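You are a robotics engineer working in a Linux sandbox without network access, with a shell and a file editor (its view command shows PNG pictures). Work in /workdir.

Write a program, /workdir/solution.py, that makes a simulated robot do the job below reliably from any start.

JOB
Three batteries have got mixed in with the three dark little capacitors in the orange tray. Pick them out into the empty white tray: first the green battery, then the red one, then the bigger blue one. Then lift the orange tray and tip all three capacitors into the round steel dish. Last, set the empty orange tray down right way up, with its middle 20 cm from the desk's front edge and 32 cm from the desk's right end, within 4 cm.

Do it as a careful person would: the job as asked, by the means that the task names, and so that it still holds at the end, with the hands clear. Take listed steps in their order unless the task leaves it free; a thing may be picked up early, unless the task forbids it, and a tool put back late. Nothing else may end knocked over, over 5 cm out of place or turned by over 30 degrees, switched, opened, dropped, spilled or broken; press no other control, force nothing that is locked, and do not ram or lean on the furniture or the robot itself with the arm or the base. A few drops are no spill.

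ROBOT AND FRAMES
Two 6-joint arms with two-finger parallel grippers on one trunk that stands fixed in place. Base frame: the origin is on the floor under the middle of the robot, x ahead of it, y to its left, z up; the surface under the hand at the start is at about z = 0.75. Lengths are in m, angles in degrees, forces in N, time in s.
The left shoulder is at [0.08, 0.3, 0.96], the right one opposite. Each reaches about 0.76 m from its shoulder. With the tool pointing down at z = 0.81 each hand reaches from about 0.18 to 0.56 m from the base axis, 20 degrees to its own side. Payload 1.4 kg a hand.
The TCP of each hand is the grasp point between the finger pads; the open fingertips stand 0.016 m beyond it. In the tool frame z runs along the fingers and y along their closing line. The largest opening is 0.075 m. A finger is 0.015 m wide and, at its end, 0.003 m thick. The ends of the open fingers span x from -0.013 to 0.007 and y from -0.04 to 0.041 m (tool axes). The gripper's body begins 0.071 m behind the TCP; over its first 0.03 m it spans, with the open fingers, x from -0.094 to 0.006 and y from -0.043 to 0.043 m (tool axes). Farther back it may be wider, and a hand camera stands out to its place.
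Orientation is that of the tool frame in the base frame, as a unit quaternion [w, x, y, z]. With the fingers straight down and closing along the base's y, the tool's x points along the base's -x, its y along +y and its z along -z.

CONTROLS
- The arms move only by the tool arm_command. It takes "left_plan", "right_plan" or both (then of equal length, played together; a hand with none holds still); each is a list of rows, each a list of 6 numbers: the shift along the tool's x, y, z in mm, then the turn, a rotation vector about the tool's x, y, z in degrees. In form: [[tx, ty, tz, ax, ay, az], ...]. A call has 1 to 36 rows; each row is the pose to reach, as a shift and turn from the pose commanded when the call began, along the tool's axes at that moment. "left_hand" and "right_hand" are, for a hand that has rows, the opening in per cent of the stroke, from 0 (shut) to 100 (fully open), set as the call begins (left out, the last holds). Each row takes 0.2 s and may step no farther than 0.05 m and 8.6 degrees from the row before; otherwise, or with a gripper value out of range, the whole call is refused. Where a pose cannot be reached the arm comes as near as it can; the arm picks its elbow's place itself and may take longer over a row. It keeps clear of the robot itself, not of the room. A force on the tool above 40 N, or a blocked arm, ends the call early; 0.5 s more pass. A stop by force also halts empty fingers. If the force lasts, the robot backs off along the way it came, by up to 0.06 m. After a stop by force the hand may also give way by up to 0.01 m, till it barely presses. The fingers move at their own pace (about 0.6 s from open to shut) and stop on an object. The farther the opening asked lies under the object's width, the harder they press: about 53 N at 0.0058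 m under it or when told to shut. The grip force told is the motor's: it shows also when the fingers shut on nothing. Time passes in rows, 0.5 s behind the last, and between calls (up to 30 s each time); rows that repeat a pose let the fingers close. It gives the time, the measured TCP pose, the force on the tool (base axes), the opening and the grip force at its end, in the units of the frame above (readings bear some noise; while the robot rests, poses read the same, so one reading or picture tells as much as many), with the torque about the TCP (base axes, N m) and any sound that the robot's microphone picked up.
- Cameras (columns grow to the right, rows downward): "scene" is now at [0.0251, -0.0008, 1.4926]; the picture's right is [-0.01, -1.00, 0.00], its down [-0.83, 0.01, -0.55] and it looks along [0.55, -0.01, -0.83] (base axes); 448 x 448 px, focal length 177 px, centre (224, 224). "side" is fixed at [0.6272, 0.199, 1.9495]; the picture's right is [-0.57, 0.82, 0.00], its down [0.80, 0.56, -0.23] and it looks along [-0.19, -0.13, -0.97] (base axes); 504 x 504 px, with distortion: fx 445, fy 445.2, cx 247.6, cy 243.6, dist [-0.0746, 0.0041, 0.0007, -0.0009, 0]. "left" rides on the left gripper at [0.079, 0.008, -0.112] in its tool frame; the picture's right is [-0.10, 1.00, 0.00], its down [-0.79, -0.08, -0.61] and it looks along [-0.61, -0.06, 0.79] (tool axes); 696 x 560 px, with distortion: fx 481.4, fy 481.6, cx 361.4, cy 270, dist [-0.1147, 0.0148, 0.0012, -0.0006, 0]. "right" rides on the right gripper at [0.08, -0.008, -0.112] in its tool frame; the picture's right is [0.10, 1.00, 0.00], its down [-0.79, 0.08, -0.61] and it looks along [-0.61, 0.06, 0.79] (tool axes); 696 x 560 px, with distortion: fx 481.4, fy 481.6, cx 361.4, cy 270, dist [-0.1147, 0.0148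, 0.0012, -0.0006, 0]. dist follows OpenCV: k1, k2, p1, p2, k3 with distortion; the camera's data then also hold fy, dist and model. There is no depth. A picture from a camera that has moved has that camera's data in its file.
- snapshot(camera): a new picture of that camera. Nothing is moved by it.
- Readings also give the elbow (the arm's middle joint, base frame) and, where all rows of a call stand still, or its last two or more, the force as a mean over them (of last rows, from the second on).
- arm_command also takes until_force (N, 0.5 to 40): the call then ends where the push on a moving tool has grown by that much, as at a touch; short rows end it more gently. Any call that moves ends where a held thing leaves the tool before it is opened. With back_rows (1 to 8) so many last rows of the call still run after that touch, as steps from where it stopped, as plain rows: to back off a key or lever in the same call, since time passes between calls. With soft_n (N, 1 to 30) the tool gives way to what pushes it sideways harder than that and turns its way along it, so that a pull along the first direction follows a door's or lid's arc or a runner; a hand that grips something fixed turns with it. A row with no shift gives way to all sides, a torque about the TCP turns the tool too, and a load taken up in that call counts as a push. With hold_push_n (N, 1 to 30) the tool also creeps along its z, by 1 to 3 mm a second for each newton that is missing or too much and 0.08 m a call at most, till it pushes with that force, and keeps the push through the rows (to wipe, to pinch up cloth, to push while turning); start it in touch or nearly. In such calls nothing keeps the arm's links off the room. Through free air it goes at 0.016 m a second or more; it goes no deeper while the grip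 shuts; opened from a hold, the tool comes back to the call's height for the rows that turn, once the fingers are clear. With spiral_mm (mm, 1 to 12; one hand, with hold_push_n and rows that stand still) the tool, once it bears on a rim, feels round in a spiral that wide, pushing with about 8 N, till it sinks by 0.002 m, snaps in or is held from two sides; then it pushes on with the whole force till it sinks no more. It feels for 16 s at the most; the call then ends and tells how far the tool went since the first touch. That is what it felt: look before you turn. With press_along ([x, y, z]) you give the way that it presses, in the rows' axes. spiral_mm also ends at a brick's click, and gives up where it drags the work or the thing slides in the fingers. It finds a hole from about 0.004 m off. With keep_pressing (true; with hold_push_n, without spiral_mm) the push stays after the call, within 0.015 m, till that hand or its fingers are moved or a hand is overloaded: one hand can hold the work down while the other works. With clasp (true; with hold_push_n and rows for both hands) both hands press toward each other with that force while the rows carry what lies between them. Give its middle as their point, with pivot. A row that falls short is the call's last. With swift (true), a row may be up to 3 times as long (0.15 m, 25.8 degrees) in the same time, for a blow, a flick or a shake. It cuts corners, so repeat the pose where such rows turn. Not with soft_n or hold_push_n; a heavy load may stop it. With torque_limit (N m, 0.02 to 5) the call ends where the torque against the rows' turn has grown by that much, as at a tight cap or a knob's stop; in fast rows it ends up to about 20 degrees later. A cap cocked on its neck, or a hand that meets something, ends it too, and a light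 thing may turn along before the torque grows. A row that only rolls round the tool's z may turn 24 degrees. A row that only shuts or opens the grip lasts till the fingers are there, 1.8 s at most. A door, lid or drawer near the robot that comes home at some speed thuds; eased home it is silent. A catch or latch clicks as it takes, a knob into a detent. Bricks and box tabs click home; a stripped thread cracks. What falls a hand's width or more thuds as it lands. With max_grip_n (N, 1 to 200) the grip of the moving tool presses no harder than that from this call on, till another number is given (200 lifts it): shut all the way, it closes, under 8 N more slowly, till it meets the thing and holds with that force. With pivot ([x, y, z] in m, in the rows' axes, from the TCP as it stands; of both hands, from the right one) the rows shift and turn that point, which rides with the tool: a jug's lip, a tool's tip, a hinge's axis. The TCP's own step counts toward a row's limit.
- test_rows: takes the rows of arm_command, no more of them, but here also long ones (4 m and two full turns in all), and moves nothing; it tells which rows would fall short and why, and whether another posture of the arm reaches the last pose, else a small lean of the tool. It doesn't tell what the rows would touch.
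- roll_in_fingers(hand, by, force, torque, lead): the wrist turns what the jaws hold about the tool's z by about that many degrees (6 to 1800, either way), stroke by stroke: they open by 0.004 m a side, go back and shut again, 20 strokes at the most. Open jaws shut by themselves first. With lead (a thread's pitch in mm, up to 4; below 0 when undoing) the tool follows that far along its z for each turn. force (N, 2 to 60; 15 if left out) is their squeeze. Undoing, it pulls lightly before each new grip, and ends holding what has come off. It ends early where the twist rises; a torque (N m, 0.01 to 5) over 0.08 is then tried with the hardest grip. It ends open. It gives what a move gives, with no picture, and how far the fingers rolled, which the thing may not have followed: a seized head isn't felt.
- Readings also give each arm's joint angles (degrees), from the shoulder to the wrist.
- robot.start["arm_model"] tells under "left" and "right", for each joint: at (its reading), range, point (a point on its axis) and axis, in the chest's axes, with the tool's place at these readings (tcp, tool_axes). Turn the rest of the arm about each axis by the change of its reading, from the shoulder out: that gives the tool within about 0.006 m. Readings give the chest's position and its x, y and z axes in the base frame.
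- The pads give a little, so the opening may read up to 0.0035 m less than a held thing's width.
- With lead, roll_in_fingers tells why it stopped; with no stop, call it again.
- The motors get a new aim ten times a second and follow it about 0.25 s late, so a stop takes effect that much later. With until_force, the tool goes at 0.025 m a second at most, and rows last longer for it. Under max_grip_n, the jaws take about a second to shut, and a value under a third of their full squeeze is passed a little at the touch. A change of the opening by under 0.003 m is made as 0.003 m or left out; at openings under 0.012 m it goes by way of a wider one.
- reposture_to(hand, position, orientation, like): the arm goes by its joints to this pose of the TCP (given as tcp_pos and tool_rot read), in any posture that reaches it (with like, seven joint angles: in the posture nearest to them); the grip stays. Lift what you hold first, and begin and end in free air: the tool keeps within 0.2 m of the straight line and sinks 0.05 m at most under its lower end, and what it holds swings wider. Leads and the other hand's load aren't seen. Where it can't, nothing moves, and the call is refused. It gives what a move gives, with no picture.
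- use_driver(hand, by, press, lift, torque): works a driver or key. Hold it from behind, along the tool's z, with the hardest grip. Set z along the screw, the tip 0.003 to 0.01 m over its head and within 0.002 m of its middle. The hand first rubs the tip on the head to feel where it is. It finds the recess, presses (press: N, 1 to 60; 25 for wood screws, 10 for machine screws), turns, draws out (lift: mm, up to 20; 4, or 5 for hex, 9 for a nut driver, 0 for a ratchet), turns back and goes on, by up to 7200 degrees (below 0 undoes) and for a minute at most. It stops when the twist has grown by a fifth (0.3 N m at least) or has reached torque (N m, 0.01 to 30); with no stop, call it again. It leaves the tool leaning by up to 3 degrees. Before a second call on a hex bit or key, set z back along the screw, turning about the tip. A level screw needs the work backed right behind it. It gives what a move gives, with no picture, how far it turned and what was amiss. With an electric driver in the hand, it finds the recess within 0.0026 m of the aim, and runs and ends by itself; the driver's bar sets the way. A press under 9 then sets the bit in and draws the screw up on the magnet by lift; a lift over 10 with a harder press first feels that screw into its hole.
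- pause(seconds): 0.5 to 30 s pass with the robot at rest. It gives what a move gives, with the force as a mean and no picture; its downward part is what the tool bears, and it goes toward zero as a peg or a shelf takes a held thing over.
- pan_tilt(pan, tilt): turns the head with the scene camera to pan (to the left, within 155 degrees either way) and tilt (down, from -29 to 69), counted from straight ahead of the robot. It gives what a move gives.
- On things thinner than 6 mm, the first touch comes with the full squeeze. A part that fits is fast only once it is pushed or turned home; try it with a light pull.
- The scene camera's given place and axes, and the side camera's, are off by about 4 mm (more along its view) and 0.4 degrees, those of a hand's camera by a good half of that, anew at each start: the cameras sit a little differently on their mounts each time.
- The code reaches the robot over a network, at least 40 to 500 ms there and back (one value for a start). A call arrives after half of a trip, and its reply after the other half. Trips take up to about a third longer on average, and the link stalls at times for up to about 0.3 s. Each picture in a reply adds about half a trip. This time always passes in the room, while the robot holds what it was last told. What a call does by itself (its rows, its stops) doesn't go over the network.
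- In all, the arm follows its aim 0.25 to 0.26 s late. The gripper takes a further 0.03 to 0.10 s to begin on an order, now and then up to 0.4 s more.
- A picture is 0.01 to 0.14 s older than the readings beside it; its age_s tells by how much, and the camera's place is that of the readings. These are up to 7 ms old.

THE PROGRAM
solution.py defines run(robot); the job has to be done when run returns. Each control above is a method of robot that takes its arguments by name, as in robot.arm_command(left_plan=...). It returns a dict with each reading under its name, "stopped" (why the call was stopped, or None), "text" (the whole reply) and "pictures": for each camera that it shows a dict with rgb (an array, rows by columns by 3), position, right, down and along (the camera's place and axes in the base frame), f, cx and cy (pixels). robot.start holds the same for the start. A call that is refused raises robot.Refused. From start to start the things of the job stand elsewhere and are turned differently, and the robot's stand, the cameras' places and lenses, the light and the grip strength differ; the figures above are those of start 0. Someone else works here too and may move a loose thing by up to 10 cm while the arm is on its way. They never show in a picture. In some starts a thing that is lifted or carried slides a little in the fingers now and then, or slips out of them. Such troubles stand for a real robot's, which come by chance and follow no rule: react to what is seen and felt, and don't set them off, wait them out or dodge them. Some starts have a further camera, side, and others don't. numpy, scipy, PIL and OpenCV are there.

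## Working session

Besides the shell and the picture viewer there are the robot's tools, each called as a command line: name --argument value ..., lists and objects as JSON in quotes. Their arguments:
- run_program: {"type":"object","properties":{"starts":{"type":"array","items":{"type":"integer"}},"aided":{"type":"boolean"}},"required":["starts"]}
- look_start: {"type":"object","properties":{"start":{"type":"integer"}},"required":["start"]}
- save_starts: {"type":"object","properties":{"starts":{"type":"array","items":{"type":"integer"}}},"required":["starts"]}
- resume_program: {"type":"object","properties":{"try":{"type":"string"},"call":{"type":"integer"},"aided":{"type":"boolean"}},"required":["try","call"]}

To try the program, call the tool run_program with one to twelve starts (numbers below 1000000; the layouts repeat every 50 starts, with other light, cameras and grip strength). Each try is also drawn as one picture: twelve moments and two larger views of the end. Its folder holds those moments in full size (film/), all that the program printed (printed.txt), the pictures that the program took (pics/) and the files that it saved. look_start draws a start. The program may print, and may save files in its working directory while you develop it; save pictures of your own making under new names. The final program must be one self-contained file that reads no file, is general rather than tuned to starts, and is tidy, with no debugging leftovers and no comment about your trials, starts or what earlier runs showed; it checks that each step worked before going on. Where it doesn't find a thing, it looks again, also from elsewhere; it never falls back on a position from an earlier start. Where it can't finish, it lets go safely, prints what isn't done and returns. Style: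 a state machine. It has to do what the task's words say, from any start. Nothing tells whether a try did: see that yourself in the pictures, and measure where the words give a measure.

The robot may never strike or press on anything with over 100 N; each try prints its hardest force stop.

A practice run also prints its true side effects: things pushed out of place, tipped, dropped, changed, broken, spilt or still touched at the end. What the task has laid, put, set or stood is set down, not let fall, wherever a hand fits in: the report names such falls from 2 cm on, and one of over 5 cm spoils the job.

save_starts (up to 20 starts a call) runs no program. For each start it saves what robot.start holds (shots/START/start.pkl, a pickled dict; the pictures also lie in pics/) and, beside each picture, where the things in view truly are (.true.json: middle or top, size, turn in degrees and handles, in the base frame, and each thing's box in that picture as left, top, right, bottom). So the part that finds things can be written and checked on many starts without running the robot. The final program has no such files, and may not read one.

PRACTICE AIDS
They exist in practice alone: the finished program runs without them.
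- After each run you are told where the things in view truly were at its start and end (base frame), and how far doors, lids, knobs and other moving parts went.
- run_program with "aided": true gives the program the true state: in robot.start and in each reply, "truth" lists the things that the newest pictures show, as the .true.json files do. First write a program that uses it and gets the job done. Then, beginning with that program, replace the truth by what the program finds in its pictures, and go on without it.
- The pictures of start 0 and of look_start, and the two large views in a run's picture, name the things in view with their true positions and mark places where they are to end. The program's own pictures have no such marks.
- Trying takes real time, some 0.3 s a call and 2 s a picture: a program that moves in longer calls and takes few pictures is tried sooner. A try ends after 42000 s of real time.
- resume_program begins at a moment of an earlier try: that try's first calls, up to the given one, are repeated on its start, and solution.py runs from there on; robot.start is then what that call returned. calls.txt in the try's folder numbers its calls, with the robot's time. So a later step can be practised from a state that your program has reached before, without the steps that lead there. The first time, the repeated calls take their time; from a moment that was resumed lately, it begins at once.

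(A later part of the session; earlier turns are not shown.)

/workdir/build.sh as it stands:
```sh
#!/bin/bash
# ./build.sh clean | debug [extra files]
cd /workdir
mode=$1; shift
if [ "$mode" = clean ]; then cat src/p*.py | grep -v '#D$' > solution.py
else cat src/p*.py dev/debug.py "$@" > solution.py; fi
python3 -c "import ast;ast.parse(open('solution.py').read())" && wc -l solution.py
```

```bash
cd /workdir; rm -rf src_v5; cp -r src src_v5; ./build.sh clean; awk 'length>120' solution.py | wc -l; sed -n 1,480p solution.py
```

```text
1708 solution.py
0
"""Sort three batteries out of the orange tray, tip its capacitors into the steel dish, put the tray away.

The head camera finds the desk and gives rough places. Close up, the known shapes of the trays and of the
dish are fitted to the hand camera's picture, which also tells how far the hand is off its readings.
The left hand moves the batteries. The tray goes to whichever hand can tip it, or put it away, more easily.
Capacitors that miss the dish are put back into the tray and tipped again.
Lengths are in metres, angles in degrees, poses are 4 x 4 matrices.
"""
import copy
import itertools
from dataclasses import dataclass
from functools import partial

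import cv2
import numpy as np
from scipy import ndimage
from scipy.optimize import least_squares
from scipy.spatial import cKDTree
from scipy.spatial.transform import Rotation

DESK_Z = 0.75
WORK_DEPTH, WORK_WIDTH = 0.31, 0.60  # loose things are looked for so far from the desk's edge and to either side
GOAL_FROM_FRONT, GOAL_FROM_RIGHT = 0.20, 0.32


class Trouble(Exception):
    """A step cannot be done."""


class Bump(Trouble):
    """An arm has met something on its way."""


# ---------------------------------------------------------------- geometry

inv = np.linalg.inv
norm = np.linalg.norm


def turn(vector):
    """The rotation matrix of a rotation vector in degrees."""
    return cv2.Rodrigues(np.radians(np.asarray(vector, float)))[0]


def turn_vector(matrix):
    return Rotation.from_matrix(matrix[:3, :3]).as_rotvec(degrees=True)


def pose(position=(0, 0, 0), rotation=None):
    result = np.eye(4)
    result[:3, 3] = position
    if rotation is not None:
        result[:3, :3] = rotation
    return result


def on_desk(x, y, yaw):
    return pose((x, y, DESK_Z), turn((0, 0, yaw)))


def hand_pose(position, yaw, lean):
    """Fingers down and leaning towards yaw; at yaw 0 they close along y and the camera is behind them."""
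    return pose(position, turn((0, 0, yaw)) @ turn((0, 180 - lean, 0)))


def shifted(frame, x=0.0, y=0.0, z=0.0):
    return pose((x, y, z)) @ frame


def apply(frame, points):
    return np.asarray(points) @ frame[:3, :3].T + frame[:3, 3]


def yaw_of(frame):
    return bearing(frame[:3, 0])


def bearing(vector):
    return np.degrees(np.arctan2(vector[1], vector[0]))


def heading(yaw):
    return np.array([np.cos(np.radians(yaw)), np.sin(np.radians(yaw)), 0.0])


def wrap(angle, period=360.0):
    return (angle + period / 2) % period - period / 2


def between(start, end, step, sweep):
    """Poses along the straight way from start to end, no farther apart than step and sweep."""
    shift = end[:3, 3] - start[:3, 3]
    spin = turn_vector(start[:3, :3].T @ end[:3, :3])
    count = max(1, int(np.ceil(max(norm(shift) / step, norm(spin) / sweep))))
    return [pose(start[:3, 3] + shift * part, start[:3, :3] @ turn(spin * part))
            for part in np.arange(1, count + 1) / count]


def same_pose(one, other, shift, angle):
    miss = inv(one) @ other
    return norm(miss[:3, 3]) < shift and norm(turn_vector(miss)) < angle


def along_sides(corners):
    """Points close together along the sides of a polygon."""
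    return np.vstack([np.linspace(start, end, int(norm(end - start) / 0.003) + 1, endpoint=False)
                      for start, end in zip(corners, np.roll(corners, -1, 0))])


def rectangle(half_x, half_y):
    return along_sides(np.array([(1, 1, 0), (-1, 1, 0), (-1, -1, 0), (1, -1, 0)]) * (half_x, half_y, 0))


@dataclass(frozen=True)
class Vessel:
    """A tray or dish: a rounded rectangle with a wall. Its frame lies on the desk under its middle."""
    name: str
    half_x: float
    half_y: float
    height: float
    corner: float
    fading: tuple  # between these heights its outer wall changes from the desk's mirrored colour to its own

    def ring(self, z, inset=0.0):
        angles = np.radians(np.linspace(0, 90, 4 if self.corner < 0.02 else 9))
        points = []
        for quarter, (sx, sy) in enumerate(((1, 1), (-1, 1), (-1, -1), (1, -1))):
            for angle in angles[:-1 if self.corner == self.half_x else None] + quarter * np.pi / 2:
                points.append((sx * (self.half_x - self.corner) + (self.corner - inset) * np.cos(angle),
                               sy * (self.half_y - self.corner) + (self.corner - inset) * np.sin(angle), z))
        return np.array(points)

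    def gap(self, points):
        """How far points of its own frame lie outside its wall, seen from above; negative inside."""
        over = np.abs(np.asarray(points)[..., :2]) - (self.half_x - self.corner, self.half_y - self.corner)
        return norm(np.maximum(over, 0), axis=-1) + np.minimum(over.max(-1), 0) - self.corner


ORANGE = Vessel("orange tray", 0.055, 0.080, 0.020, 0.008, (0.001, 0.002))
WHITE = Vessel("white tray", 0.065, 0.075, 0.016, 0.008, (0.004, 0.014))
DISH = Vessel("steel dish", 0.075, 0.075, 0.042, 0.075, (0.040, 0.041))
TRAY_FLOOR, TRAY_WALL = 0.004, 0.003


@dataclass(frozen=True)
class Part:
    """A small cylinder that lies on its side, and the tray that it is to be put in."""
    name: str
    length: float
    diameter: float
    widths: tuple  # the least and the most that it measures between the fingers
    home: Vessel

    @property
    def outline(self):
        return rectangle(self.length / 2 + 0.003, self.diameter / 2)

    def fits(self, opening):
        """Whether shut fingers that stand so far apart can be holding it, and it alone."""
        return self.widths[0] - 0.0037 < opening < self.widths[1] + 0.0004


GREEN = Part("green battery", 0.044, 0.0105, (0.0105, 0.0105), WHITE)
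RED = Part("red battery", 0.044, 0.0105, (0.0105, 0.0105), WHITE)
BLUE = Part("blue battery", 0.050, 0.0145, (0.0145, 0.0145), WHITE)
CAPACITOR = Part("spilt capacitor", 0.022, 0.012, (0.007, 0.024), ORANGE)
BATTERIES = (GREEN, RED, BLUE)


# ---------------------------------------------------------------- pictures

WOOD_TONE = (0.11, -0.3)
FINGER_PARTS = (  # convex parts of a finger in the tool frame, y counted outward from its pad
    np.array([(0.006, 0, 0.0145), (0.006, 0.003, 0.0145), (0.007, 0.006, -0.009), (0.007, 0, -0.009),
              (-0.010, 0, 0.0145), (-0.025, 0, -0.009)]),
    np.array([(0.007, 0, -0.008), (0.007, 0.006, -0.008), (0.012, 0.024, -0.058), (0.012, 0.024, -0.072),
              (-0.025, 0, -0.008), (-0.085, 0, -0.071), (-0.020, 0.024, -0.080)]))
GRIPPER_FACE = np.array([(x, y, z) for y in np.linspace(-0.06, 0.06, 7) for x, z in ((-0.015, -0.068), (0.006, -0.1))])


class View:
    """A picture with its camera, and its colours measured against the desk's wood, which has about the given tone."""

    def __init__(self, picture, tone, tool=None, opening=0.0, mount=(0, 0, 0)):
        self.rgb = np.asarray(picture["rgb"])
        self.focal = picture["f"]
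        self.matrix = np.array([[picture["f"], 0, picture["cx"]],
                                [0, picture.get("fy", picture["f"]), picture["cy"]], [0, 0, 1]], float)
        self.matrix[:2, 2] -= 0.5  # from pixel corners to pixel centres
        self.dist = np.array(picture.get("dist", np.zeros(5)), float)
        axes = np.array([picture["right"], picture["down"], picture["along"]], float).T
        self.camera = pose(picture["position"], Rotation.from_matrix(axes).as_matrix())
        self.tool = tool
        if tool is not None:
            self.camera[:3, 3] += tool[:3, :3] @ mount
        self.free = np.ones(self.rgb.shape[:2], bool) if tool is None else ~self.gripper_mask(opening)

        image = cv2.GaussianBlur(self.rgb.astype(np.float32), (0, 0), 0.4 if tool is None else 1.0)
        logs = np.log(image + 4)
        red, blue = logs[..., 0] - logs[..., 1], logs[..., 2] - logs[..., 1]
        self.glare = image[..., 0] > 247
        wood = (image[..., 1] > (120 if tool is None else 70)) & ~self.glare & self.free
        wood &= (abs(red - tone[0]) < 0.16) & (abs(blue - tone[1]) < 0.13)
        tones = [np.median(v[wood]) for v in (red, blue, image[..., 1])] if wood.sum() > 300 else (*tone, 160)
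        self.tone = tones[:2]
        self.red, self.blue, self.light = red - tones[0], blue - tones[1], image[..., 1] / tones[2]
        self.wood = self.free & (self.light > 0.17) & (abs(self.red) < 0.2) & (abs(self.blue + 0.03) < 0.2)

    def gripper_mask(self, opening):
        parts = [(part + (0, opening / 2, 0)) * (1, side, 1) for part in FINGER_PARTS for side in (1, -1)]
        mask = np.zeros(self.rgb.shape[:2], np.uint8)
        for part in parts + [GRIPPER_FACE]:
            cv2.fillConvexPoly(mask, cv2.convexHull(self.project(apply(self.tool, part)).astype(np.int32)), 1)
        return grown(mask, 10)

    def project(self, points):
        local = apply(inv(self.camera), points)
        flat = local[..., :2] / np.maximum(local[..., 2:], 1e-3)
        square = np.minimum((flat ** 2).sum(-1, keepdims=True), 1.5)
        flat = flat * (1 + self.dist[0] * square + self.dist[1] * square ** 2)
        return np.clip(flat * self.matrix.diagonal()[:2] + self.matrix[:2, 2], -2e4, 2e4)

    def rays(self, pixels):
        flat = cv2.undistortPoints(np.asarray(pixels, float).reshape(-1, 1, 2), self.matrix, self.dist)[:, 0]
        rays = np.c_[flat, np.ones(len(flat))] @ self.camera[:3, :3].T
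        return rays / norm(rays, axis=1, keepdims=True)

    def on_plane(self, pixels, frame, z):
        """Where the pixels' rays meet the height z of a frame, in that frame."""
        eye = apply(inv(frame), self.camera[:3, 3])
        rays = self.rays(pixels) @ frame[:3, :3]
        return eye + rays * ((z - eye[2]) / np.minimum(rays[:, 2:], -1e-3))

    def sample(self, image, pixels):
        """The image's values at the pixels; 0 outside the picture."""
        pixels = np.asarray(pixels)
        return ndimage.map_coordinates(image, (pixels[..., 1], pixels[..., 0]), order=0, mode="constant")

    def region(self, points):
        """The mask of the convex hull of points in space."""
        mask = np.zeros(self.free.shape, np.uint8)
        cv2.fillConvexPoly(mask, cv2.convexHull(self.project(points).round().astype(np.int32)), 1)
        return mask > 0

    def colour_of(self, vessel):
        if vessel is ORANGE:
            return self.free & (self.red > 0.22) & (self.blue < 0.25) & (self.light > 0.04)
        grey = self.free & (self.blue < 0.5) & (abs(self.red + 0.1) < 0.17)
        if vessel is WHITE:
            return grey & (self.blue > 0.13) & (self.light > 0.17) & ~self.glare
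        grey &= self.blue > 0.17
        if self.tool is None:
            washed_out_wood = self.glare & (self.rgb[..., 2] < 245) & (self.blue < 0.24)
            grey = (grey & ~washed_out_wood) | (self.free & (self.light < 0.5) & (self.red < 0.1) & (self.blue > 0.06))
        return grey & (self.light > 0.05)


def disc(radius):
    return cv2.getStructuringElement(cv2.MORPH_ELLIPSE, (2 * radius + 1, 2 * radius + 1))


def grown(mask, radius):
    return cv2.dilate(mask.astype(np.uint8), disc(radius)) > 0


def opened(mask, radius):
    return cv2.morphologyEx(mask.astype(np.uint8), cv2.MORPH_OPEN, disc(radius)) > 0


def blobs(mask, least):
    """The masks of the connected parts with at least so many pixels, largest first."""
    count, labels, stats, _ = cv2.connectedComponentsWithStats(mask.astype(np.uint8), connectivity=4)
    order = sorted(range(1, count), key=lambda label: -stats[label, cv2.CC_STAT_AREA])
    return [labels == label for label in order if stats[label, cv2.CC_STAT_AREA] >= least]


def pixels_of(mask, most=2000):
    pixels = np.argwhere(mask)[:, ::-1].astype(float)
    return pixels[::1 + len(pixels) // most]


def find_wood_tone(picture):
    """The wood's red and blue under a camera's colour cast: the commonest wood-like colour on the desk ahead."""
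    view = View(picture, WOOD_TONE)
    pixels = pixels_of((view.rgb[..., 1] > 100) & (view.rgb.max(2) < 247), 30000)
    pixels = pixels[(abs(view.on_plane(pixels, np.eye(4), DESK_Z)[:, :2] - (0.65, 0)) < (0.22, 0.42)).all(1)]
    seen = np.c_[view.sample(view.red, pixels), view.sample(view.blue, pixels)] + view.tone - WOOD_TONE
    casts = np.arange(-30, 31) / 100
    counts = np.histogramdd(seen, len(casts), [(-0.305, 0.305)] * 2)[0]
    likelihood = ndimage.gaussian_filter(counts + 1e-3, 2) / (0.04 + casts[:, None] ** 2 + casts ** 2)
    return casts[list(np.unravel_index(likelihood.argmax(), counts.shape))] + WOOD_TONE


def find_mount(view, opening):
    """How clearly the open fingertips show, and how far they show the camera to be off its mount (tool axes)."""
    image = np.log(cv2.GaussianBlur(view.rgb.max(2).astype(np.float32), (0, 0), 0.8) + 10)
    tips, seen, contrasts = [], [], []
    for side in (1, -1):
        finger = apply(view.tool, (FINGER_PARTS[0] + (0, opening / 2, 0)) * (1, side, 1))
        tips.append(finger[:2].mean(0))
        pixel = view.project(tips[-1])
        left, top = (pixel - (60, 45)).astype(int)
        window = np.s_[top:top + 120, left:left + 120]
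        shape = view.region(finger)[window].astype(np.float32)
        edges = (cv2.GaussianBlur(shape, (0, 0), 2.0) - shape)[25:95, 25:95]
        match = cv2.matchTemplate(image[window], edges, cv2.TM_CCOEFF) / abs(edges).sum()
        _, contrast, _, shift = cv2.minMaxLoc(match)
        seen.append(pixel + shift - 25)
        contrasts.append(contrast)
    error = least_squares(lambda trial: (view.project(tips - trial) - seen).ravel(), np.zeros(3), x_scale=1e-3).x
    return min(contrasts) * (norm(error) < 0.012), error @ view.tool[:3, :3]


def outline_of(view, blob, background):
    """The points of a convex thing's outline that have the background behind them."""
    contour = max(cv2.findContours(blob.astype(np.uint8), cv2.RETR_EXTERNAL, cv2.CHAIN_APPROX_NONE)[0], key=len)
    points = contour[:, 0].astype(float)
    along = np.roll(points, -3, 0) - np.roll(points, 3, 0)
    outward = along[:, ::-1] * (-1, 1) / np.maximum(norm(along, axis=1, keepdims=True), 1e-6)
    reach = 2 if view.tool is None else 4
    keep = view.sample(background & ~blob, points + reach * outward) & view.sample(view.free, points + 2 * outward)
    hull = cv2.convexHull(contour)
    keep &= np.array([cv2.pointPolygonTest(hull, tuple(point), True) < 6 for point in points])
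    points = (points + 0.5 * outward)[keep]
    return points[::1 + len(points) // 250]


# ---------------------------------------------------------------- finding the trays and the dish

@dataclass
class Sighting:
    """A vessel in one view. drift takes poses on the level desk to what the arm's readings call them."""
    level: np.ndarray
    drift: np.ndarray
    errors: np.ndarray
    score: float
    doubt: float

    @property
    def frame(self):
        return self.drift @ self.level


def drift_about(point, tilt_x, tilt_y, rise):
    rotation = turn((tilt_x, tilt_y, 0))
    return pose(point - rotation @ point + (0, 0, rise), rotation)


def silhouette_points(vessel, bottom):
    return np.vstack([vessel.ring(bottom), vessel.ring(vessel.height - 0.0008)])


def off_silhouette(points, frame, eye, rays):
    """The angle by which each ray passes outside the silhouette of a convex shape."""
    eye, rays = apply(inv(frame), eye), rays @ frame[:3, :3]
    spokes = points - eye
    flat = spokes[:, :2] / np.maximum(-spokes[:, 2:], 1e-3)
    hull = spokes[cv2.convexHull(flat.astype(np.float32), returnPoints=False)[:, 0]]
    normals = np.cross(hull, np.roll(hull, -1, 0))
    normals /= np.maximum(norm(normals, axis=1, keepdims=True), 1e-12)
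    return (rays @ normals.T).max(1)


def softened(misses, softness):
    """Residuals that give little weight to outliers."""
    return np.sign(misses) * softness * np.sqrt(np.log1p((misses / softness) ** 2))


def fit_vessel(view, vessel, blob, last, expected):
    """Fits the vessel's place and the hand's tilt and height errors (expected beforehand) to a blob's outline."""
    outline = outline_of(view, blob, view.wood)
    if len(outline) < 25:
        return None
    rays, eye = view.rays(outline), view.camera[:3, 3]
    widest, narrowest = (silhouette_points(vessel, bottom) for bottom in vessel.fading)
    by_hand = view.tool is not None
    pivot = view.tool[:3, 3] if by_hand else eye
    spread = np.array((1.5, 1.5, 0.004) if by_hand else (0.01, 0.01, 1e-4))
    flat = view.on_plane(pixels_of(blob), drift_about(pivot, *expected), DESK_Z + vessel.height / 2)[:, :2]
    (x, y), _, yaw = cv2.minAreaRect(flat.astype(np.float32))
    noise = 1.5 if by_hand else 0.9
    weight = min(1.0, np.sqrt(40 / len(rays)))

    def misses(values):
        frame = drift_about(pivot, *values[3:]) @ on_desk(*values[:3])
        outside, inside = (off_silhouette(points, frame, eye, rays) for points in (widest, narrowest))
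        return (np.maximum(outside, 0) + np.minimum(inside, 0) + 0.05 * (outside + inside)) * view.focal / noise

    def residuals(values, softness):
        return np.r_[weight * softened(misses(values), softness), (values[3:] - expected) / spread,
                     (values[:3] - (x, y, yaw)) / (0.2, 0.2, 1000)]

    def solve(values, softness):
        return least_squares(residuals, values, args=(softness,), x_scale=(0.01, 0.01, 3, 2, 2, 0.005),
                             method="lm", max_nfev=150, xtol=1e-4, ftol=1e-4)

    def cost(result):
        turned = last is not None and vessel is not DISH and abs(wrap(result.x[2] - yaw_of(last), 180)) > 45
        return result.cost + 4 * turned

    guesses = [(x, y, yaw + extra) for extra in ((0,) if vessel is DISH else (0, 90))]
    guesses += [] if last is None else [(*last[:2, 3], yaw_of(last))]
    best = min((solve(solve(np.r_[guess, expected], 8.0).x, 1.0) for guess in guesses), key=cost)
    level, drift = on_desk(*best.x[:3]), drift_about(pivot, *best.x[3:])
    shape = view.region(apply(drift @ level, narrowest)) & view.free
    filled = ndimage.binary_fill_holes(blob)
    score = min((abs(misses(best.x)) < 2.5).mean(), (shape & filled).sum() / max(shape.sum(), 1))
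    if (abs(best.x[3:] - expected) > (7, 7, 0.02)).any():
        score = 0.0
    variance = inv(best.jac.T @ best.jac + 1e-9 * np.eye(6)).diagonal()
    return Sighting(level, drift, best.x[3:], score, np.sqrt(variance[0] + variance[1]))


def find_vessel(view, vessel, last=None, expected=(0.0, 0.0, 0.0)):
    """The best sighting of the vessel on the desk, if there is one; last is where it was seen before."""
    expected = np.asarray(expected, float)
    mask = opened(view.colour_of(vessel), 1)
    area = 4 * vessel.half_x * vessel.half_y
    found = []
    for blob in blobs(mask, 150 if view.tool is None else 2500):
        flat = view.on_plane(pixels_of(blob), np.eye(4), DESK_Z + vessel.height)[:, :2]
        if not 0.25 * area < cv2.contourArea(cv2.convexHull(flat.astype(np.float32))) < 3 * area:
            continue
        if abs(flat[:, 1].mean()) > WORK_WIDTH if last is None else norm(flat.mean(0) - last[:2, 3]) > 0.16:
            continue
        dim, bright = np.percentile(view.light[blob], (15, 85))
        if view.tool is None and vessel is not ORANGE and (bright > 1.8 * dim) != (vessel is DISH):
            continue
        sighting = fit_vessel(view, vessel, blob, last, expected)
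        if sighting and sighting.score > 0.6 and sighting.doubt < 0.012:
            found.append(sighting)
    return max(found, key=lambda sighting: sighting.score, default=None)


def fit_loose_tray(view, guess, axes, spread):
    """The orange tray's pose, about spread off a guess in some axes, and the share of its outline that fits."""
    masks = blobs(opened(view.colour_of(ORANGE), 1), 10000)
    outline = outline_of(view, masks[0], view.free) if masks else []
    if len(outline) < 25:
        return guess, 0.0
    rays, points = view.rays(outline), silhouette_points(ORANGE, ORANGE.fading[0])

    def tray(values):
        return axes @ pose(values[:3] * spread[:3], turn(values[3:] * spread[3:])) @ inv(axes) @ guess

    def misses(values):
        return off_silhouette(points, tray(values), view.camera[:3, 3], rays) * view.focal / 1.5

    values = np.zeros(6)
    for softness in (30.0, 6.0, 1.0):
        values = least_squares(lambda trial: np.r_[0.4 * softened(misses(trial), softness), trial], values,
                               method="lm", max_nfev=200, diff_step=1e-4).x
    return tray(values), (abs(misses(values)) < 3).mean()


def find_held_tray(view, hold):
    """The tool's pose in the frame of the orange tray that it pinches, or None; hold is what it was before."""
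    between_pads = (0.01, 0.003, 0.006, 2.0, 12.0, 2.0)
    tray, share = fit_loose_tray(view, view.tool @ inv(hold), view.tool, between_pads)
    return inv(tray) @ view.tool if share > 0.55 else None


def is_level(frame):
    return frame[2, 2] > np.cos(np.radians(8)) and frame[2, 3] < DESK_Z + 0.015


def find_leaning_tray(view, last, errors):
    """A sighting of the orange tray if it rests on something, as it may after a fall; else None."""
    drift = drift_about(view.tool[:3, 3], *errors)
    for tilt in ((0, 0, 0), (15, 0, 0), (-15, 0, 0), (0, 15, 0), (0, -15, 0)):
        guess = drift @ last @ pose(rotation=turn(tilt))
        tray, share = fit_loose_tray(view, guess, guess, (0.03, 0.03, 0.02, 15, 15, 15))
        frame = inv(drift) @ tray
        if share > 0.9 and apply(frame, ORANGE.ring(0))[:, 2].min() > DESK_Z - 0.02:
            return None if is_level(frame) else Sighting(frame, drift, errors, share, 0.0)
    return None


# ---------------------------------------------------------------- finding the small things and the desk
```

```bash
cd /workdir; sed -n 480,900p solution.py
```

```text
PATCH = np.stack(np.meshgrid(np.arange(-45, 46), np.arange(-45, 46), 0, indexing="ij"), -1)[:, :, 0] / 1000


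def part_colour(view, part):
    if part is GREEN:
        mask = (view.red < -0.3) & (view.blue < 0.25)
    elif part is RED:
        mask = (view.red > 0.45) & (view.red + view.blue > 0.68) & (abs(view.blue - 0.1) < 0.3)
    elif part is BLUE:
        mask = (view.blue > 0.55) & (view.red < 0.1)
    else:
        around = cv2.morphologyEx(view.light, cv2.MORPH_CLOSE, np.ones((61, 61), np.uint8))
        return opened(~view.wood | (view.light < 0.42 * around), 2)
    return opened(mask & (view.light > 0.05), 1)


def bare_floor(view, vessel):
    """Where the picture has the colour of a vessel's floor, or of the desk and the trays on it."""
    if vessel is None:
        return view.wood | view.colour_of(ORANGE) | view.colour_of(WHITE)
    return view.red - view.blue > 0.1 if vessel is ORANGE else view.colour_of(vessel)


def match_cylinder(evidence, part):
    """The level pose in a patch, with x along the part, at which the part covers the most evidence."""
    def match(yaw):
        along, across, _ = np.moveaxis(PATCH[15:-15, 15:-15] @ turn((0, 0, yaw)), -1, 0)
        shape = np.maximum(1 - (across / (0.65 * part.diameter)) ** 2, 0)
        shape *= np.clip((part.length / 2 - abs(along)) * 1000, 0, 1)
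        scores = cv2.filter2D(evidence, -1, shape / shape.sum(), borderType=cv2.BORDER_CONSTANT)
        return scores.max(), yaw, scores.argmax()

    rough = max(match(yaw) for yaw in range(0, 180, 10))[1]
    _, yaw, cell = max(match(yaw) for yaw in range(rough - 6, rough + 7))
    return pose(PATCH.reshape(-1, 3)[cell], turn((0, 0, yaw)))


def edge_direction(view, mask):
    """The level bearing that most edges in a mask run along; on a lying cylinder, that of its axis."""
    down, right = (slope[mask] for slope in np.gradient(np.log(view.light + 0.05)))
    across = np.angle((np.hypot(down, right) * np.exp(2j * np.arctan2(down, right))).sum()) / 2
    middle = pixels_of(mask).mean(0)
    start, end = view.on_plane([middle, middle + (-np.sin(across), np.cos(across))], np.eye(4), DESK_Z)
    return bearing(end - start)


def find_part(view, part, drift, room, astray):
    """The level frame under the lying part, with x along it, or None. If astray, it may also lie on the desk."""
    own = part_colour(view, part) & view.free
    own = cv2.morphologyEx(own.astype(np.uint8), cv2.MORPH_CLOSE, disc(5)) > 0
    others = np.any([part_colour(view, other) for other in BATTERIES], axis=0)
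    found = []
    for blob in blobs(grown(own, 4), 250):
        place = view.on_plane(pixels_of(blob), drift, DESK_Z + 0.008).mean(0)
        holder, floor = room.holder_of(place), room.floor_at(place)
        in_tray = holder in (ORANGE, WHITE) and part is not CAPACITOR
        if not in_tray and not (astray and room.is_bare(place) and norm(place - view.camera[:3, 3]) < 0.4):
            continue
        place[2] = floor + 0.7 * part.widths[0]
        pixels = view.project(apply(drift, PATCH + place))
        coloured = view.sample(own & blob, pixels)
        bare = view.sample(bare_floor(view, holder) | others, pixels)
        if part is CAPACITOR and coloured.any():  # these differ in size, so that no one shape fits them
            frame = pose(PATCH[coloured].mean(0), turn((0, 0, edge_direction(view, blob & view.free))))
        else:
            frame = match_cylinder(np.where(coloured, 1.0, (0.4 - bare) * view.sample(view.free, pixels)), part)
        along, across, _ = np.moveaxis(abs(apply(inv(frame), PATCH)), -1, 0)
        inside = (along < part.length / 2) & (across < part.diameter / 2)
        around = (along > part.length / 2 + 0.008) | (across > part.diameter / 2 + 0.005)
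        near = (along < part.length / 2 + 0.016) & (across < part.diameter / 2 + 0.013)
        score = (coloured[inside].sum() - 2 * coloured[around].sum()) / inside.sum()
        if score > 0.3 and (in_tray or bare[around & near].mean() > 0.82):
            rank = -norm((place - view.tool[:3, 3])[:2]) if part is CAPACITOR else in_tray + score
            found.append((rank, shifted(frame, *place[:2], floor)))
    return max(found, key=lambda entry: entry[0])[1] if found else None


def shows_in_hand(view, part, hold):
    """Whether the part's colour shows where the fingers should be holding it."""
    body = np.vstack([part.outline + (0, 0, z) for z in (0, part.diameter)])
    place = view.region(apply(view.tool @ inv(hold), body))
    return part_colour(view, part)[place].mean() > 0.015


def tray_contents(view, sighting):
    """Points on whatever lies in the orange tray."""
    opening = view.region(apply(sighting.frame, ORANGE.ring(ORANGE.height, 0.002)))
    things = opened(opening & view.free & (~bare_floor(view, ORANGE) | part_colour(view, RED)), 1)
    if not things.any():
        return np.empty((0, 3))
    return apply(sighting.level, view.on_plane(pixels_of(things), sighting.frame, TRAY_FLOOR + 0.007))


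def area_of(points):
    """How many square millimetres some points cover, seen from above."""
    return len(np.unique((points[:, :2] * 1000).round(), axis=0))


MAP_X, MAP_Y, MAP_CELL = 0.1, -0.9, 0.004
MAP_POINTS = np.stack(np.meshgrid(MAP_X + MAP_CELL * np.arange(280), MAP_Y + MAP_CELL * np.arange(450), DESK_Z,
                                  indexing="ij"), -1)[:, :, 0]


def from_above(view, image):
    """An image of the view, spread out over the map of the desk's plane."""
    pixels = view.project(MAP_POINTS).astype(np.float32)
    return cv2.remap(image.astype(np.float32), pixels[..., 0], pixels[..., 1], cv2.INTER_LINEAR)


def straightest_line(along, across, slopes):
    """The slope and offset of the line that most of the points lie on, and how many do."""
    def support(slope):
        offsets = across - slope * along
        close = abs(offsets[:, None] - offsets) < 0.005
        best = close[close.sum(1).argmax()]
        return best.sum(), -offsets[best].std(), slope, offsets[best].mean()
    count, _, slope, offset = max(support(slope) for slope in slopes)
    return slope, offset, count


def find_desk(view):
    """The frame at the desk's front right corner: x goes inward, y along the front edge. Or None."""
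    bright = (from_above(view, view.light) > 0.6) & (from_above(view, view.wood | view.glare) > 0.5)
    tops = blobs(opened(bright, 1), 10000)
    if not tops:
        return None
    top = tops[0]
    columns = np.flatnonzero(top.sum(0) > 20)[15:200]
    front = MAP_X + MAP_CELL * (top[:, columns].argmax(0) - 0.5)
    slope, offset, on_front = straightest_line(MAP_Y + MAP_CELL * columns, front, np.arange(-0.4, 0.4, 0.005))
    frame = on_desk(offset, 0, -np.degrees(np.arctan(slope)))
    rows = np.flatnonzero(top.sum(1) > 20)[5:130]
    ends = apply(inv(frame), MAP_POINTS[rows, top[rows].argmax(1)])
    ends = ends[ends[:, 1] < np.percentile(ends[:, 1], 10) + 0.015]
    if on_front < 50 or len(ends) < 30:
        return None
    return frame @ pose((0, np.median(ends[:, 1]) - MAP_CELL / 2, 0))


def distance_to_tower(view, desk):
    """A map of the distance to the big dark box at the back of the desk, less a margin for the camera's errors."""
    depth, along, _ = np.moveaxis(apply(inv(desk), MAP_POINTS), -1, 0)
    light = np.where((depth > 0.2) & (depth < 0.5) & (along > 0.1) & (along < 1.2), from_above(view, view.light), 1)
    whole, darkest = (blobs(opened(light < limit, 12), 1) for limit in (0.38, 0.28))
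    if not whole:
        return np.ones(depth.shape)
    face = (darkest or whole)[0]
    front = np.median(np.where(face, depth, 1).min(0)[face.any(0)])
    return beside_and_over(along[whole[0]].min() - 0.009 - along, front - 0.012 - depth) - 0.018


def beside_and_over(beside, over):
    """The distance from a box, given the distances from two of its faces; negative inside."""
    return np.hypot(np.maximum(beside, 0), np.maximum(over, 0)) + np.minimum(np.maximum(beside, over), 0)


class Room:
    """What is known of the desk and of what stands on it."""
    CLUTTER_HEIGHT, CLUTTER_MARGIN = 0.03, 0.015
    TRUNK_FRONT = 0.08

    def __init__(self, view, desk):
        self.desk = desk
        self.places = {}     # the best known frame of each vessel that stands on the desk
        self.from_head = {}  # its frame as the head camera last saw it
        self.update(view)
        behind = apply(inv(desk), MAP_POINTS)[..., 0] > 0.24
        taken = behind & (from_above(view, view.wood & (view.light > 0.45) | view.glare) < 0.5)
        taken &= from_above(view, grown(self.covered(view), 3)) < 0.5
        self.to_clutter = ndimage.distance_transform_edt(~opened(taken, 1)) * MAP_CELL - self.CLUTTER_MARGIN
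        self.to_tower = distance_to_tower(view, desk)

    def note(self, view, vessel, last=None):
        """Notes where the head camera sees a vessel. Tells whether it does."""
        view.free &= view.region(apply(self.desk, list(itertools.product((0.006, 0.5), (0, 1.3), (0,)))))
        sighting = find_vessel(view, vessel, last)
        if sighting is None or self.depth(sighting.level[:3, 3]) > WORK_DEPTH + 0.05 * (vessel in self.from_head):
            return False
        self.from_head[vessel] = sighting.level
        if vessel not in self.places or norm((sighting.level - self.places[vessel])[:2, 3]) > 0.025:
            self.places[vessel] = sighting.level
        return True

    def update(self, view):
        """Tells whether the head camera sees all the vessels."""
        return all([self.note(view, vessel) for vessel in (ORANGE, WHITE, DISH)])

    def covered(self, view):
        """The part of a head camera's picture that the vessels cover."""
        mask = np.zeros_like(view.free)
        for vessel, frame in self.from_head.items():
            mask |= view.region(apply(frame, np.vstack([vessel.ring(0), vessel.ring(vessel.height)])))
        return mask

    def desk_in_dish(self, view):
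        """The share of the dish's known place in which the head camera sees bare desk."""
        inside = view.region(apply(self.places[DISH], DISH.ring(DISH.height, 0.012)))
        desk = view.wood & (view.light > 0.5) & (view.blue < 0.1) & (view.red < 0.1)
        return opened(desk, 1)[inside].mean()

    def specks(self, view):
        """The places of small dark things that the head camera sees on the open desk, the largest first."""
        around = cv2.morphologyEx(view.light, cv2.MORPH_CLOSE, disc(3))
        mask = (around > 0.6) & (view.light < 0.8 * around) & ~grown(self.covered(view), 2)
        places = [view.on_plane(pixels_of(blob), np.eye(4), DESK_Z).mean(0) for blob in blobs(mask, 1)]
        return [place for place in places
                if self.is_bare(place) and self.depth(place) > 0.01 and abs(place[1]) < WORK_WIDTH - 0.1]

    @property
    def goal(self):
        return self.desk @ pose((GOAL_FROM_FRONT, GOAL_FROM_RIGHT, 0))

    def without(self, vessel):
        room = copy.copy(self)
        room.places = {other: frame for other, frame in self.places.items() if other is not vessel}
        return room

    def sparing(self, places):
        """The room with a patch of the desk kept free round each of the places."""
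        room = copy.copy(self)
        room.places = {**self.places, **{Vessel(f"patch {count}", 0.03, 0.03, 0.012, 0.03, ()): on_desk(*place[:2], 0)
                                         for count, place in enumerate(places)}}
        return room

    def depth(self, place):
        """How far a place is from the desk's front edge; infinite if it is off the desk's working part."""
        depth, along, _ = apply(inv(self.desk), place)
        return depth if depth > 0 and 0.1 < along < 1.25 else np.inf

    def holder_of(self, place):
        """The vessel that a place lies in, or None."""
        for vessel, frame in self.places.items():
            if vessel.gap(apply(inv(frame), (place[0], place[1], DESK_Z))) < 0:
                return vessel
        return None

    def is_bare(self, place):
        """Whether a place is on the desk's working part, clear of what is known to stand there."""
        clearance = self.clearance(np.array([(*place[:2], DESK_Z)]), desk=False)[0]
        return self.depth(place) < WORK_DEPTH and abs(place[1]) < WORK_WIDTH and clearance > 0

    def walls(self):
        """Points along the vessels' walls; the dish's high wall needs a wider berth."""
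        return np.vstack([apply(frame, along_sides(vessel.ring(0, inset))) for vessel, frame in self.places.items()
                          for inset in ((-0.008,) if vessel is DISH else (0, TRAY_WALL))])

    def floor_at(self, place):
        return DESK_Z + (TRAY_FLOOR if self.holder_of(place) else 0.0)

    def clearance(self, points, ignore=(), desk=True):
        """The distance of points from the desk and the things on it."""
        height = points[..., 2] - DESK_Z
        cells = np.moveaxis((points[..., :2] - (MAP_X, MAP_Y)) / MAP_CELL, -1, 0)
        to_tower, to_clutter = (ndimage.map_coordinates(distances, cells, order=0, mode="nearest")
                                for distances in (self.to_tower, self.to_clutter))
        gaps = [points[..., 0] - self.TRUNK_FRONT, to_tower, beside_and_over(to_clutter, height - self.CLUTTER_HEIGHT)]
        if desk:
            gaps.append(beside_and_over(-apply(inv(self.desk), points)[..., 0], height))
        for vessel, frame in self.places.items():
            if vessel not in ignore:
                local = apply(inv(frame), points)
                gaps.append(beside_and_over(vessel.gap(local), local[..., 2] - vessel.height))
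        return np.min(gaps, axis=0)


# ---------------------------------------------------------------- the arms

HAND_BALLS = np.array(  # x, y, z and radius in the tool frame: the camera and the gripper's body
    [(0.082, 0, -0.115, 0.022), (0.04, 0, -0.125, 0.012)]
    + [(x, y, -0.081, 0.010) for x in (-0.086, -0.044, -0.002) for y in (-0.04, 0, 0.04)]
    + [(-0.044, 0, -0.12, 0.045), (-0.044, 0, -0.17, 0.04)])
WRIST_BALLS = np.array([(-0.06, 0, 0, 0.038), (0, 0, -0.07, 0.045)])  # the motors, in the frame of the wrist link
TIP_BALLS = np.array([(0, y, z, r) for y in (-0.018, 0.018) for z, r in ((0.008, 0.008), (-0.03, 0.02))]
                     + [(-0.04, y, -0.045, 0.015) for y in (-0.012, 0.012)])


class Linkage:
    """An arm's kinematics. Its joints: swing, shoulder, elbow, wrist pitch, wrist yaw, roll."""

    def __init__(self, start, side):
        model = start["arm_model"][side]
        points = np.array(model["point"]) @ np.array(start["chest axes"]) + start["chest position"]
        tcp = np.array(model["tcp"]) @ np.array(start["chest axes"]) + start["chest position"]
        tool = np.array(model["tool_axes"]) @ np.array(start["chest axes"])
        self.foot = np.array((*points[0, :2], points[1, 2]))
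        self.shoulder_offset = norm(points[1] - self.foot)
        self.upper, self.fore = norm(points[3] - points[1]), norm(points[4] - points[3])
        cross = points[6] + tool[2] * ((points[5] - points[6]) @ tool[2])
        self.wrist = norm(cross - points[4])
        self.cross = tool @ (cross - tcp)
        bend = np.arccos((points[3] - points[1]) @ (points[4] - points[3]) / self.upper / self.fore)
        self.elbow_zero = model["at"][3] - np.degrees(bend)
        ranges = np.array(model["range"], float)
        self.limits = np.array([(-100, 100), ranges[1], (self.elbow_zero + 15, ranges[3, 1]), ranges[4],
                                ranges[5] - ranges[5].mean(), ranges[6]])

    def wrist_link(self, tools):
        """The swing and the pitch (radians) of the wrist link for tool poses, and its frames where the axes cross."""
        cross, z = tools[..., :3, 3] + tools[..., :3, :3] @ self.cross, tools[..., :3, 2]
        swing = np.arctan2(cross[..., 1] - self.foot[1], cross[..., 0] - self.foot[0])
        pitch = np.arctan2(-z[..., 0] * np.cos(swing) - z[..., 1] * np.sin(swing), -z[..., 2]) + np.pi
        sideways = np.stack([-np.sin(swing), np.cos(swing), 0 * swing], -1)
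        along = np.stack([np.sin(pitch) * np.cos(swing), np.sin(pitch) * np.sin(swing), np.cos(pitch)], -1)
        return swing, pitch, np.stack([np.cross(sideways, along), sideways, along, cross], -1)

    def joints(self, tools):
        """The joint angles for tool poses; out of reach, the elbow's falls under its limit."""
        swing, pitch, links = self.wrist_link(tools)
        unrolled, sideways, cross = links[..., 0], links[..., 1], links[..., 3] - self.foot
        x, z = tools[..., :3, 0], tools[..., :3, 2]
        roll = np.arctan2((x * np.cross(z, unrolled)).sum(-1), (x * unrolled).sum(-1))
        out = norm(cross[..., :2], axis=-1) - self.shoulder_offset - self.wrist * np.sin(pitch)
        up = cross[..., 2] - self.wrist * np.cos(pitch)
        cosine = (out ** 2 + up ** 2 - self.upper ** 2 - self.fore ** 2) / (2 * self.upper * self.fore)
        bend = np.arccos(np.clip(cosine, -1, 1)) - np.maximum(cosine - 1, 0)
        shoulder = np.arctan2(out, up) - np.arctan2(self.fore * np.sin(bend), self.upper + self.fore * np.cos(bend))
        yaw = np.arcsin(np.clip((z * sideways).sum(-1), -1, 1))
        angles = np.degrees(np.stack([swing, shoulder, bend, pitch - shoulder - bend, yaw, roll], -1))
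        return angles + (0, 0, self.elbow_zero, -self.elbow_zero, 0, 0)

    def tool(self, joints):
        swing, shoulder, elbow, pitch, yaw, roll = joints
        frame = pose(self.foot, turn((0, 0, swing))) @ pose((self.shoulder_offset, 0, 0))
        for angle, length in ((shoulder, self.upper), (elbow - self.elbow_zero, self.fore),
                              (pitch + self.elbow_zero, self.wrist)):
            frame = frame @ pose(rotation=turn((0, angle, 0))) @ pose((0, 0, length))
        return frame @ pose(rotation=turn((-yaw, 0, 0)) @ turn((0, 0, roll))) @ pose(-self.cross)

    def margin(self, tools):
        """How many degrees the tightest joint has left."""
        joints = self.joints(tools)
        return np.minimum(joints - self.limits[:, 0], self.limits[:, 1] - joints).min(-1)

    def clearance(self, room, tools, balls=HAND_BALLS):
        """The room that is left round the wrist and round balls that ride with the tool."""
        return np.minimum(room_for(room, tools, balls), room_for(room, self.wrist_link(tools)[2], WRIST_BALLS))

    def raised(self, tool, height):
        """A higher pose, drawn toward the shoulder where the arm cannot go straight up."""
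        inward = -heading(bearing(tool[:3, 3] - self.foot))
        ends = np.array([shifted(tool, *inward[:2] * height * part, height) for part in (0, 0.25, 0.5, 1)])
        return ends[np.minimum(self.margin(ends), 3).argmax()]


def balls_at(frames, balls):
    return np.swapaxes(frames[..., :3, :3] @ balls[:, :3].T + frames[..., :3, 3:], -1, -2)


def room_for(room, frames, balls, **options):
    """The clearance of the balls in each of the frames."""
    return (room.clearance(balls_at(frames, balls), **options) - balls[:, 3]).min(-1)


def ease(linkage, room, tools):
    """How comfortable tool poses are: 1 is ample for both joints and clearance, under 0 is impossible."""
    return np.minimum(linkage.margin(tools) / 12, linkage.clearance(room, tools) / 0.02)


def grip_pose(point, yaw, lean):
    """The hand with its fingertips standing on a point."""
    tool = hand_pose((0, 0, 0), yaw, lean)
    lowest = apply(tool, ((0.006, 0, 0.016), (-0.010, 0, 0.016)))[:, 2].min()
    middle = apply(tool, (-0.002, 0, 0.012))
    return shifted(tool, point[0] - middle[0], point[1] - middle[1], point[2] - lowest)


DETOURS = np.array(list(itertools.product(np.arange(0, 0.19, 0.015), np.arange(0, 0.13, 0.02))))  # up, inward


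def cheapest_chain(first, links):
    """The cost and the columns of the cheapest way through rows; a link gives the costs [to, from] of a row."""
    total, steps = first, []
    for link in links:
        options = total + link
        steps.append(options.argmin(1))
        total = options.min(1)
    columns = [total.argmin()]
    for step in reversed(steps):
        columns.insert(0, step[columns[0]])
    return total.min(), columns


def plan_route(linkage, room, start, end, balls, wanted):
    """A way between tool poses that bulges up and toward the shoulder to keep the wanted clearance, or None."""
    straight = [start] + between(start, end, 0.015, 5)
    by_joints = [linkage.tool(angles) for angles in np.linspace(*linkage.joints(np.array([start, end])), len(straight))]
    jump = 1e9 * (abs(DETOURS[:, None] - DETOURS).max(-1) > 0.021)
    ends_only = 1e9 * DETOURS.any(1)
    best = (1e3, None)
    for line in (straight, by_joints):
        line = np.array([start] * 10 + line[1:-1] + [end] * 10)
        inward = linkage.foot[:2] - line[:, :2, 3]
        tools = np.repeat(line[:, None], len(DETOURS), 1)
        tools[..., :2, 3] += (inward / norm(inward, axis=1, keepdims=True))[:, None] * DETOURS[:, 1:]
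        tools[..., 2, 3] += DETOURS[:, 0]
        clear, margin = linkage.clearance(room, tools, balls), linkage.margin(tools)
        barred = (clear < min(0.006, clear[[0, -1], 0].min() - 0.003)) | (margin < min(2, margin[[0, -1], 0].min() - 1))
        toll = 1 + 60 * np.maximum(1 - clear / wanted, 0) ** 2 + 15 * np.maximum(1 - margin / 12, 0) ** 2 + 1e6 * barred
        links = []
        for row in range(1, len(line)):
            swing = norm(turn_vector(line[row - 1, :3, :3].T @ line[row, :3, :3])) * 0.002
            length = np.hypot(norm(tools[row, :, None, :3, 3] - tools[row - 1, :, :3, 3], axis=-1), swing)
            links.append(length * (toll[row][:, None] + toll[row - 1]) / 2 + jump)
        links[-1] += ends_only[:, None]
        cost, columns = cheapest_chain(ends_only, links)
        if cost < 0.8 * best[0]:
            best = (cost, tools[np.arange(len(line)), columns])
    return best[1]


def paced(poses, step, sweep):
    """Poses along a chain of poses, evenly spaced by step or sweep at the most, without its first."""
    fine = [poses[0]]
    for tool in poses[1:]:
        fine += between(fine[-1], tool, step / 5, sweep / 5)
    gone = np.cumsum([max(norm((after - before)[:3, 3]) / step, norm(turn_vector(inv(before) @ after)) / sweep)
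                      for before, after in zip(fine, fine[1:])])
    marks = np.linspace(0, gone[-1], int(np.ceil(gone[-1])) + 1)[1:-1]
    return [fine[1 + abs(gone - mark).argmin()] for mark in marks] + [poses[-1]]
```

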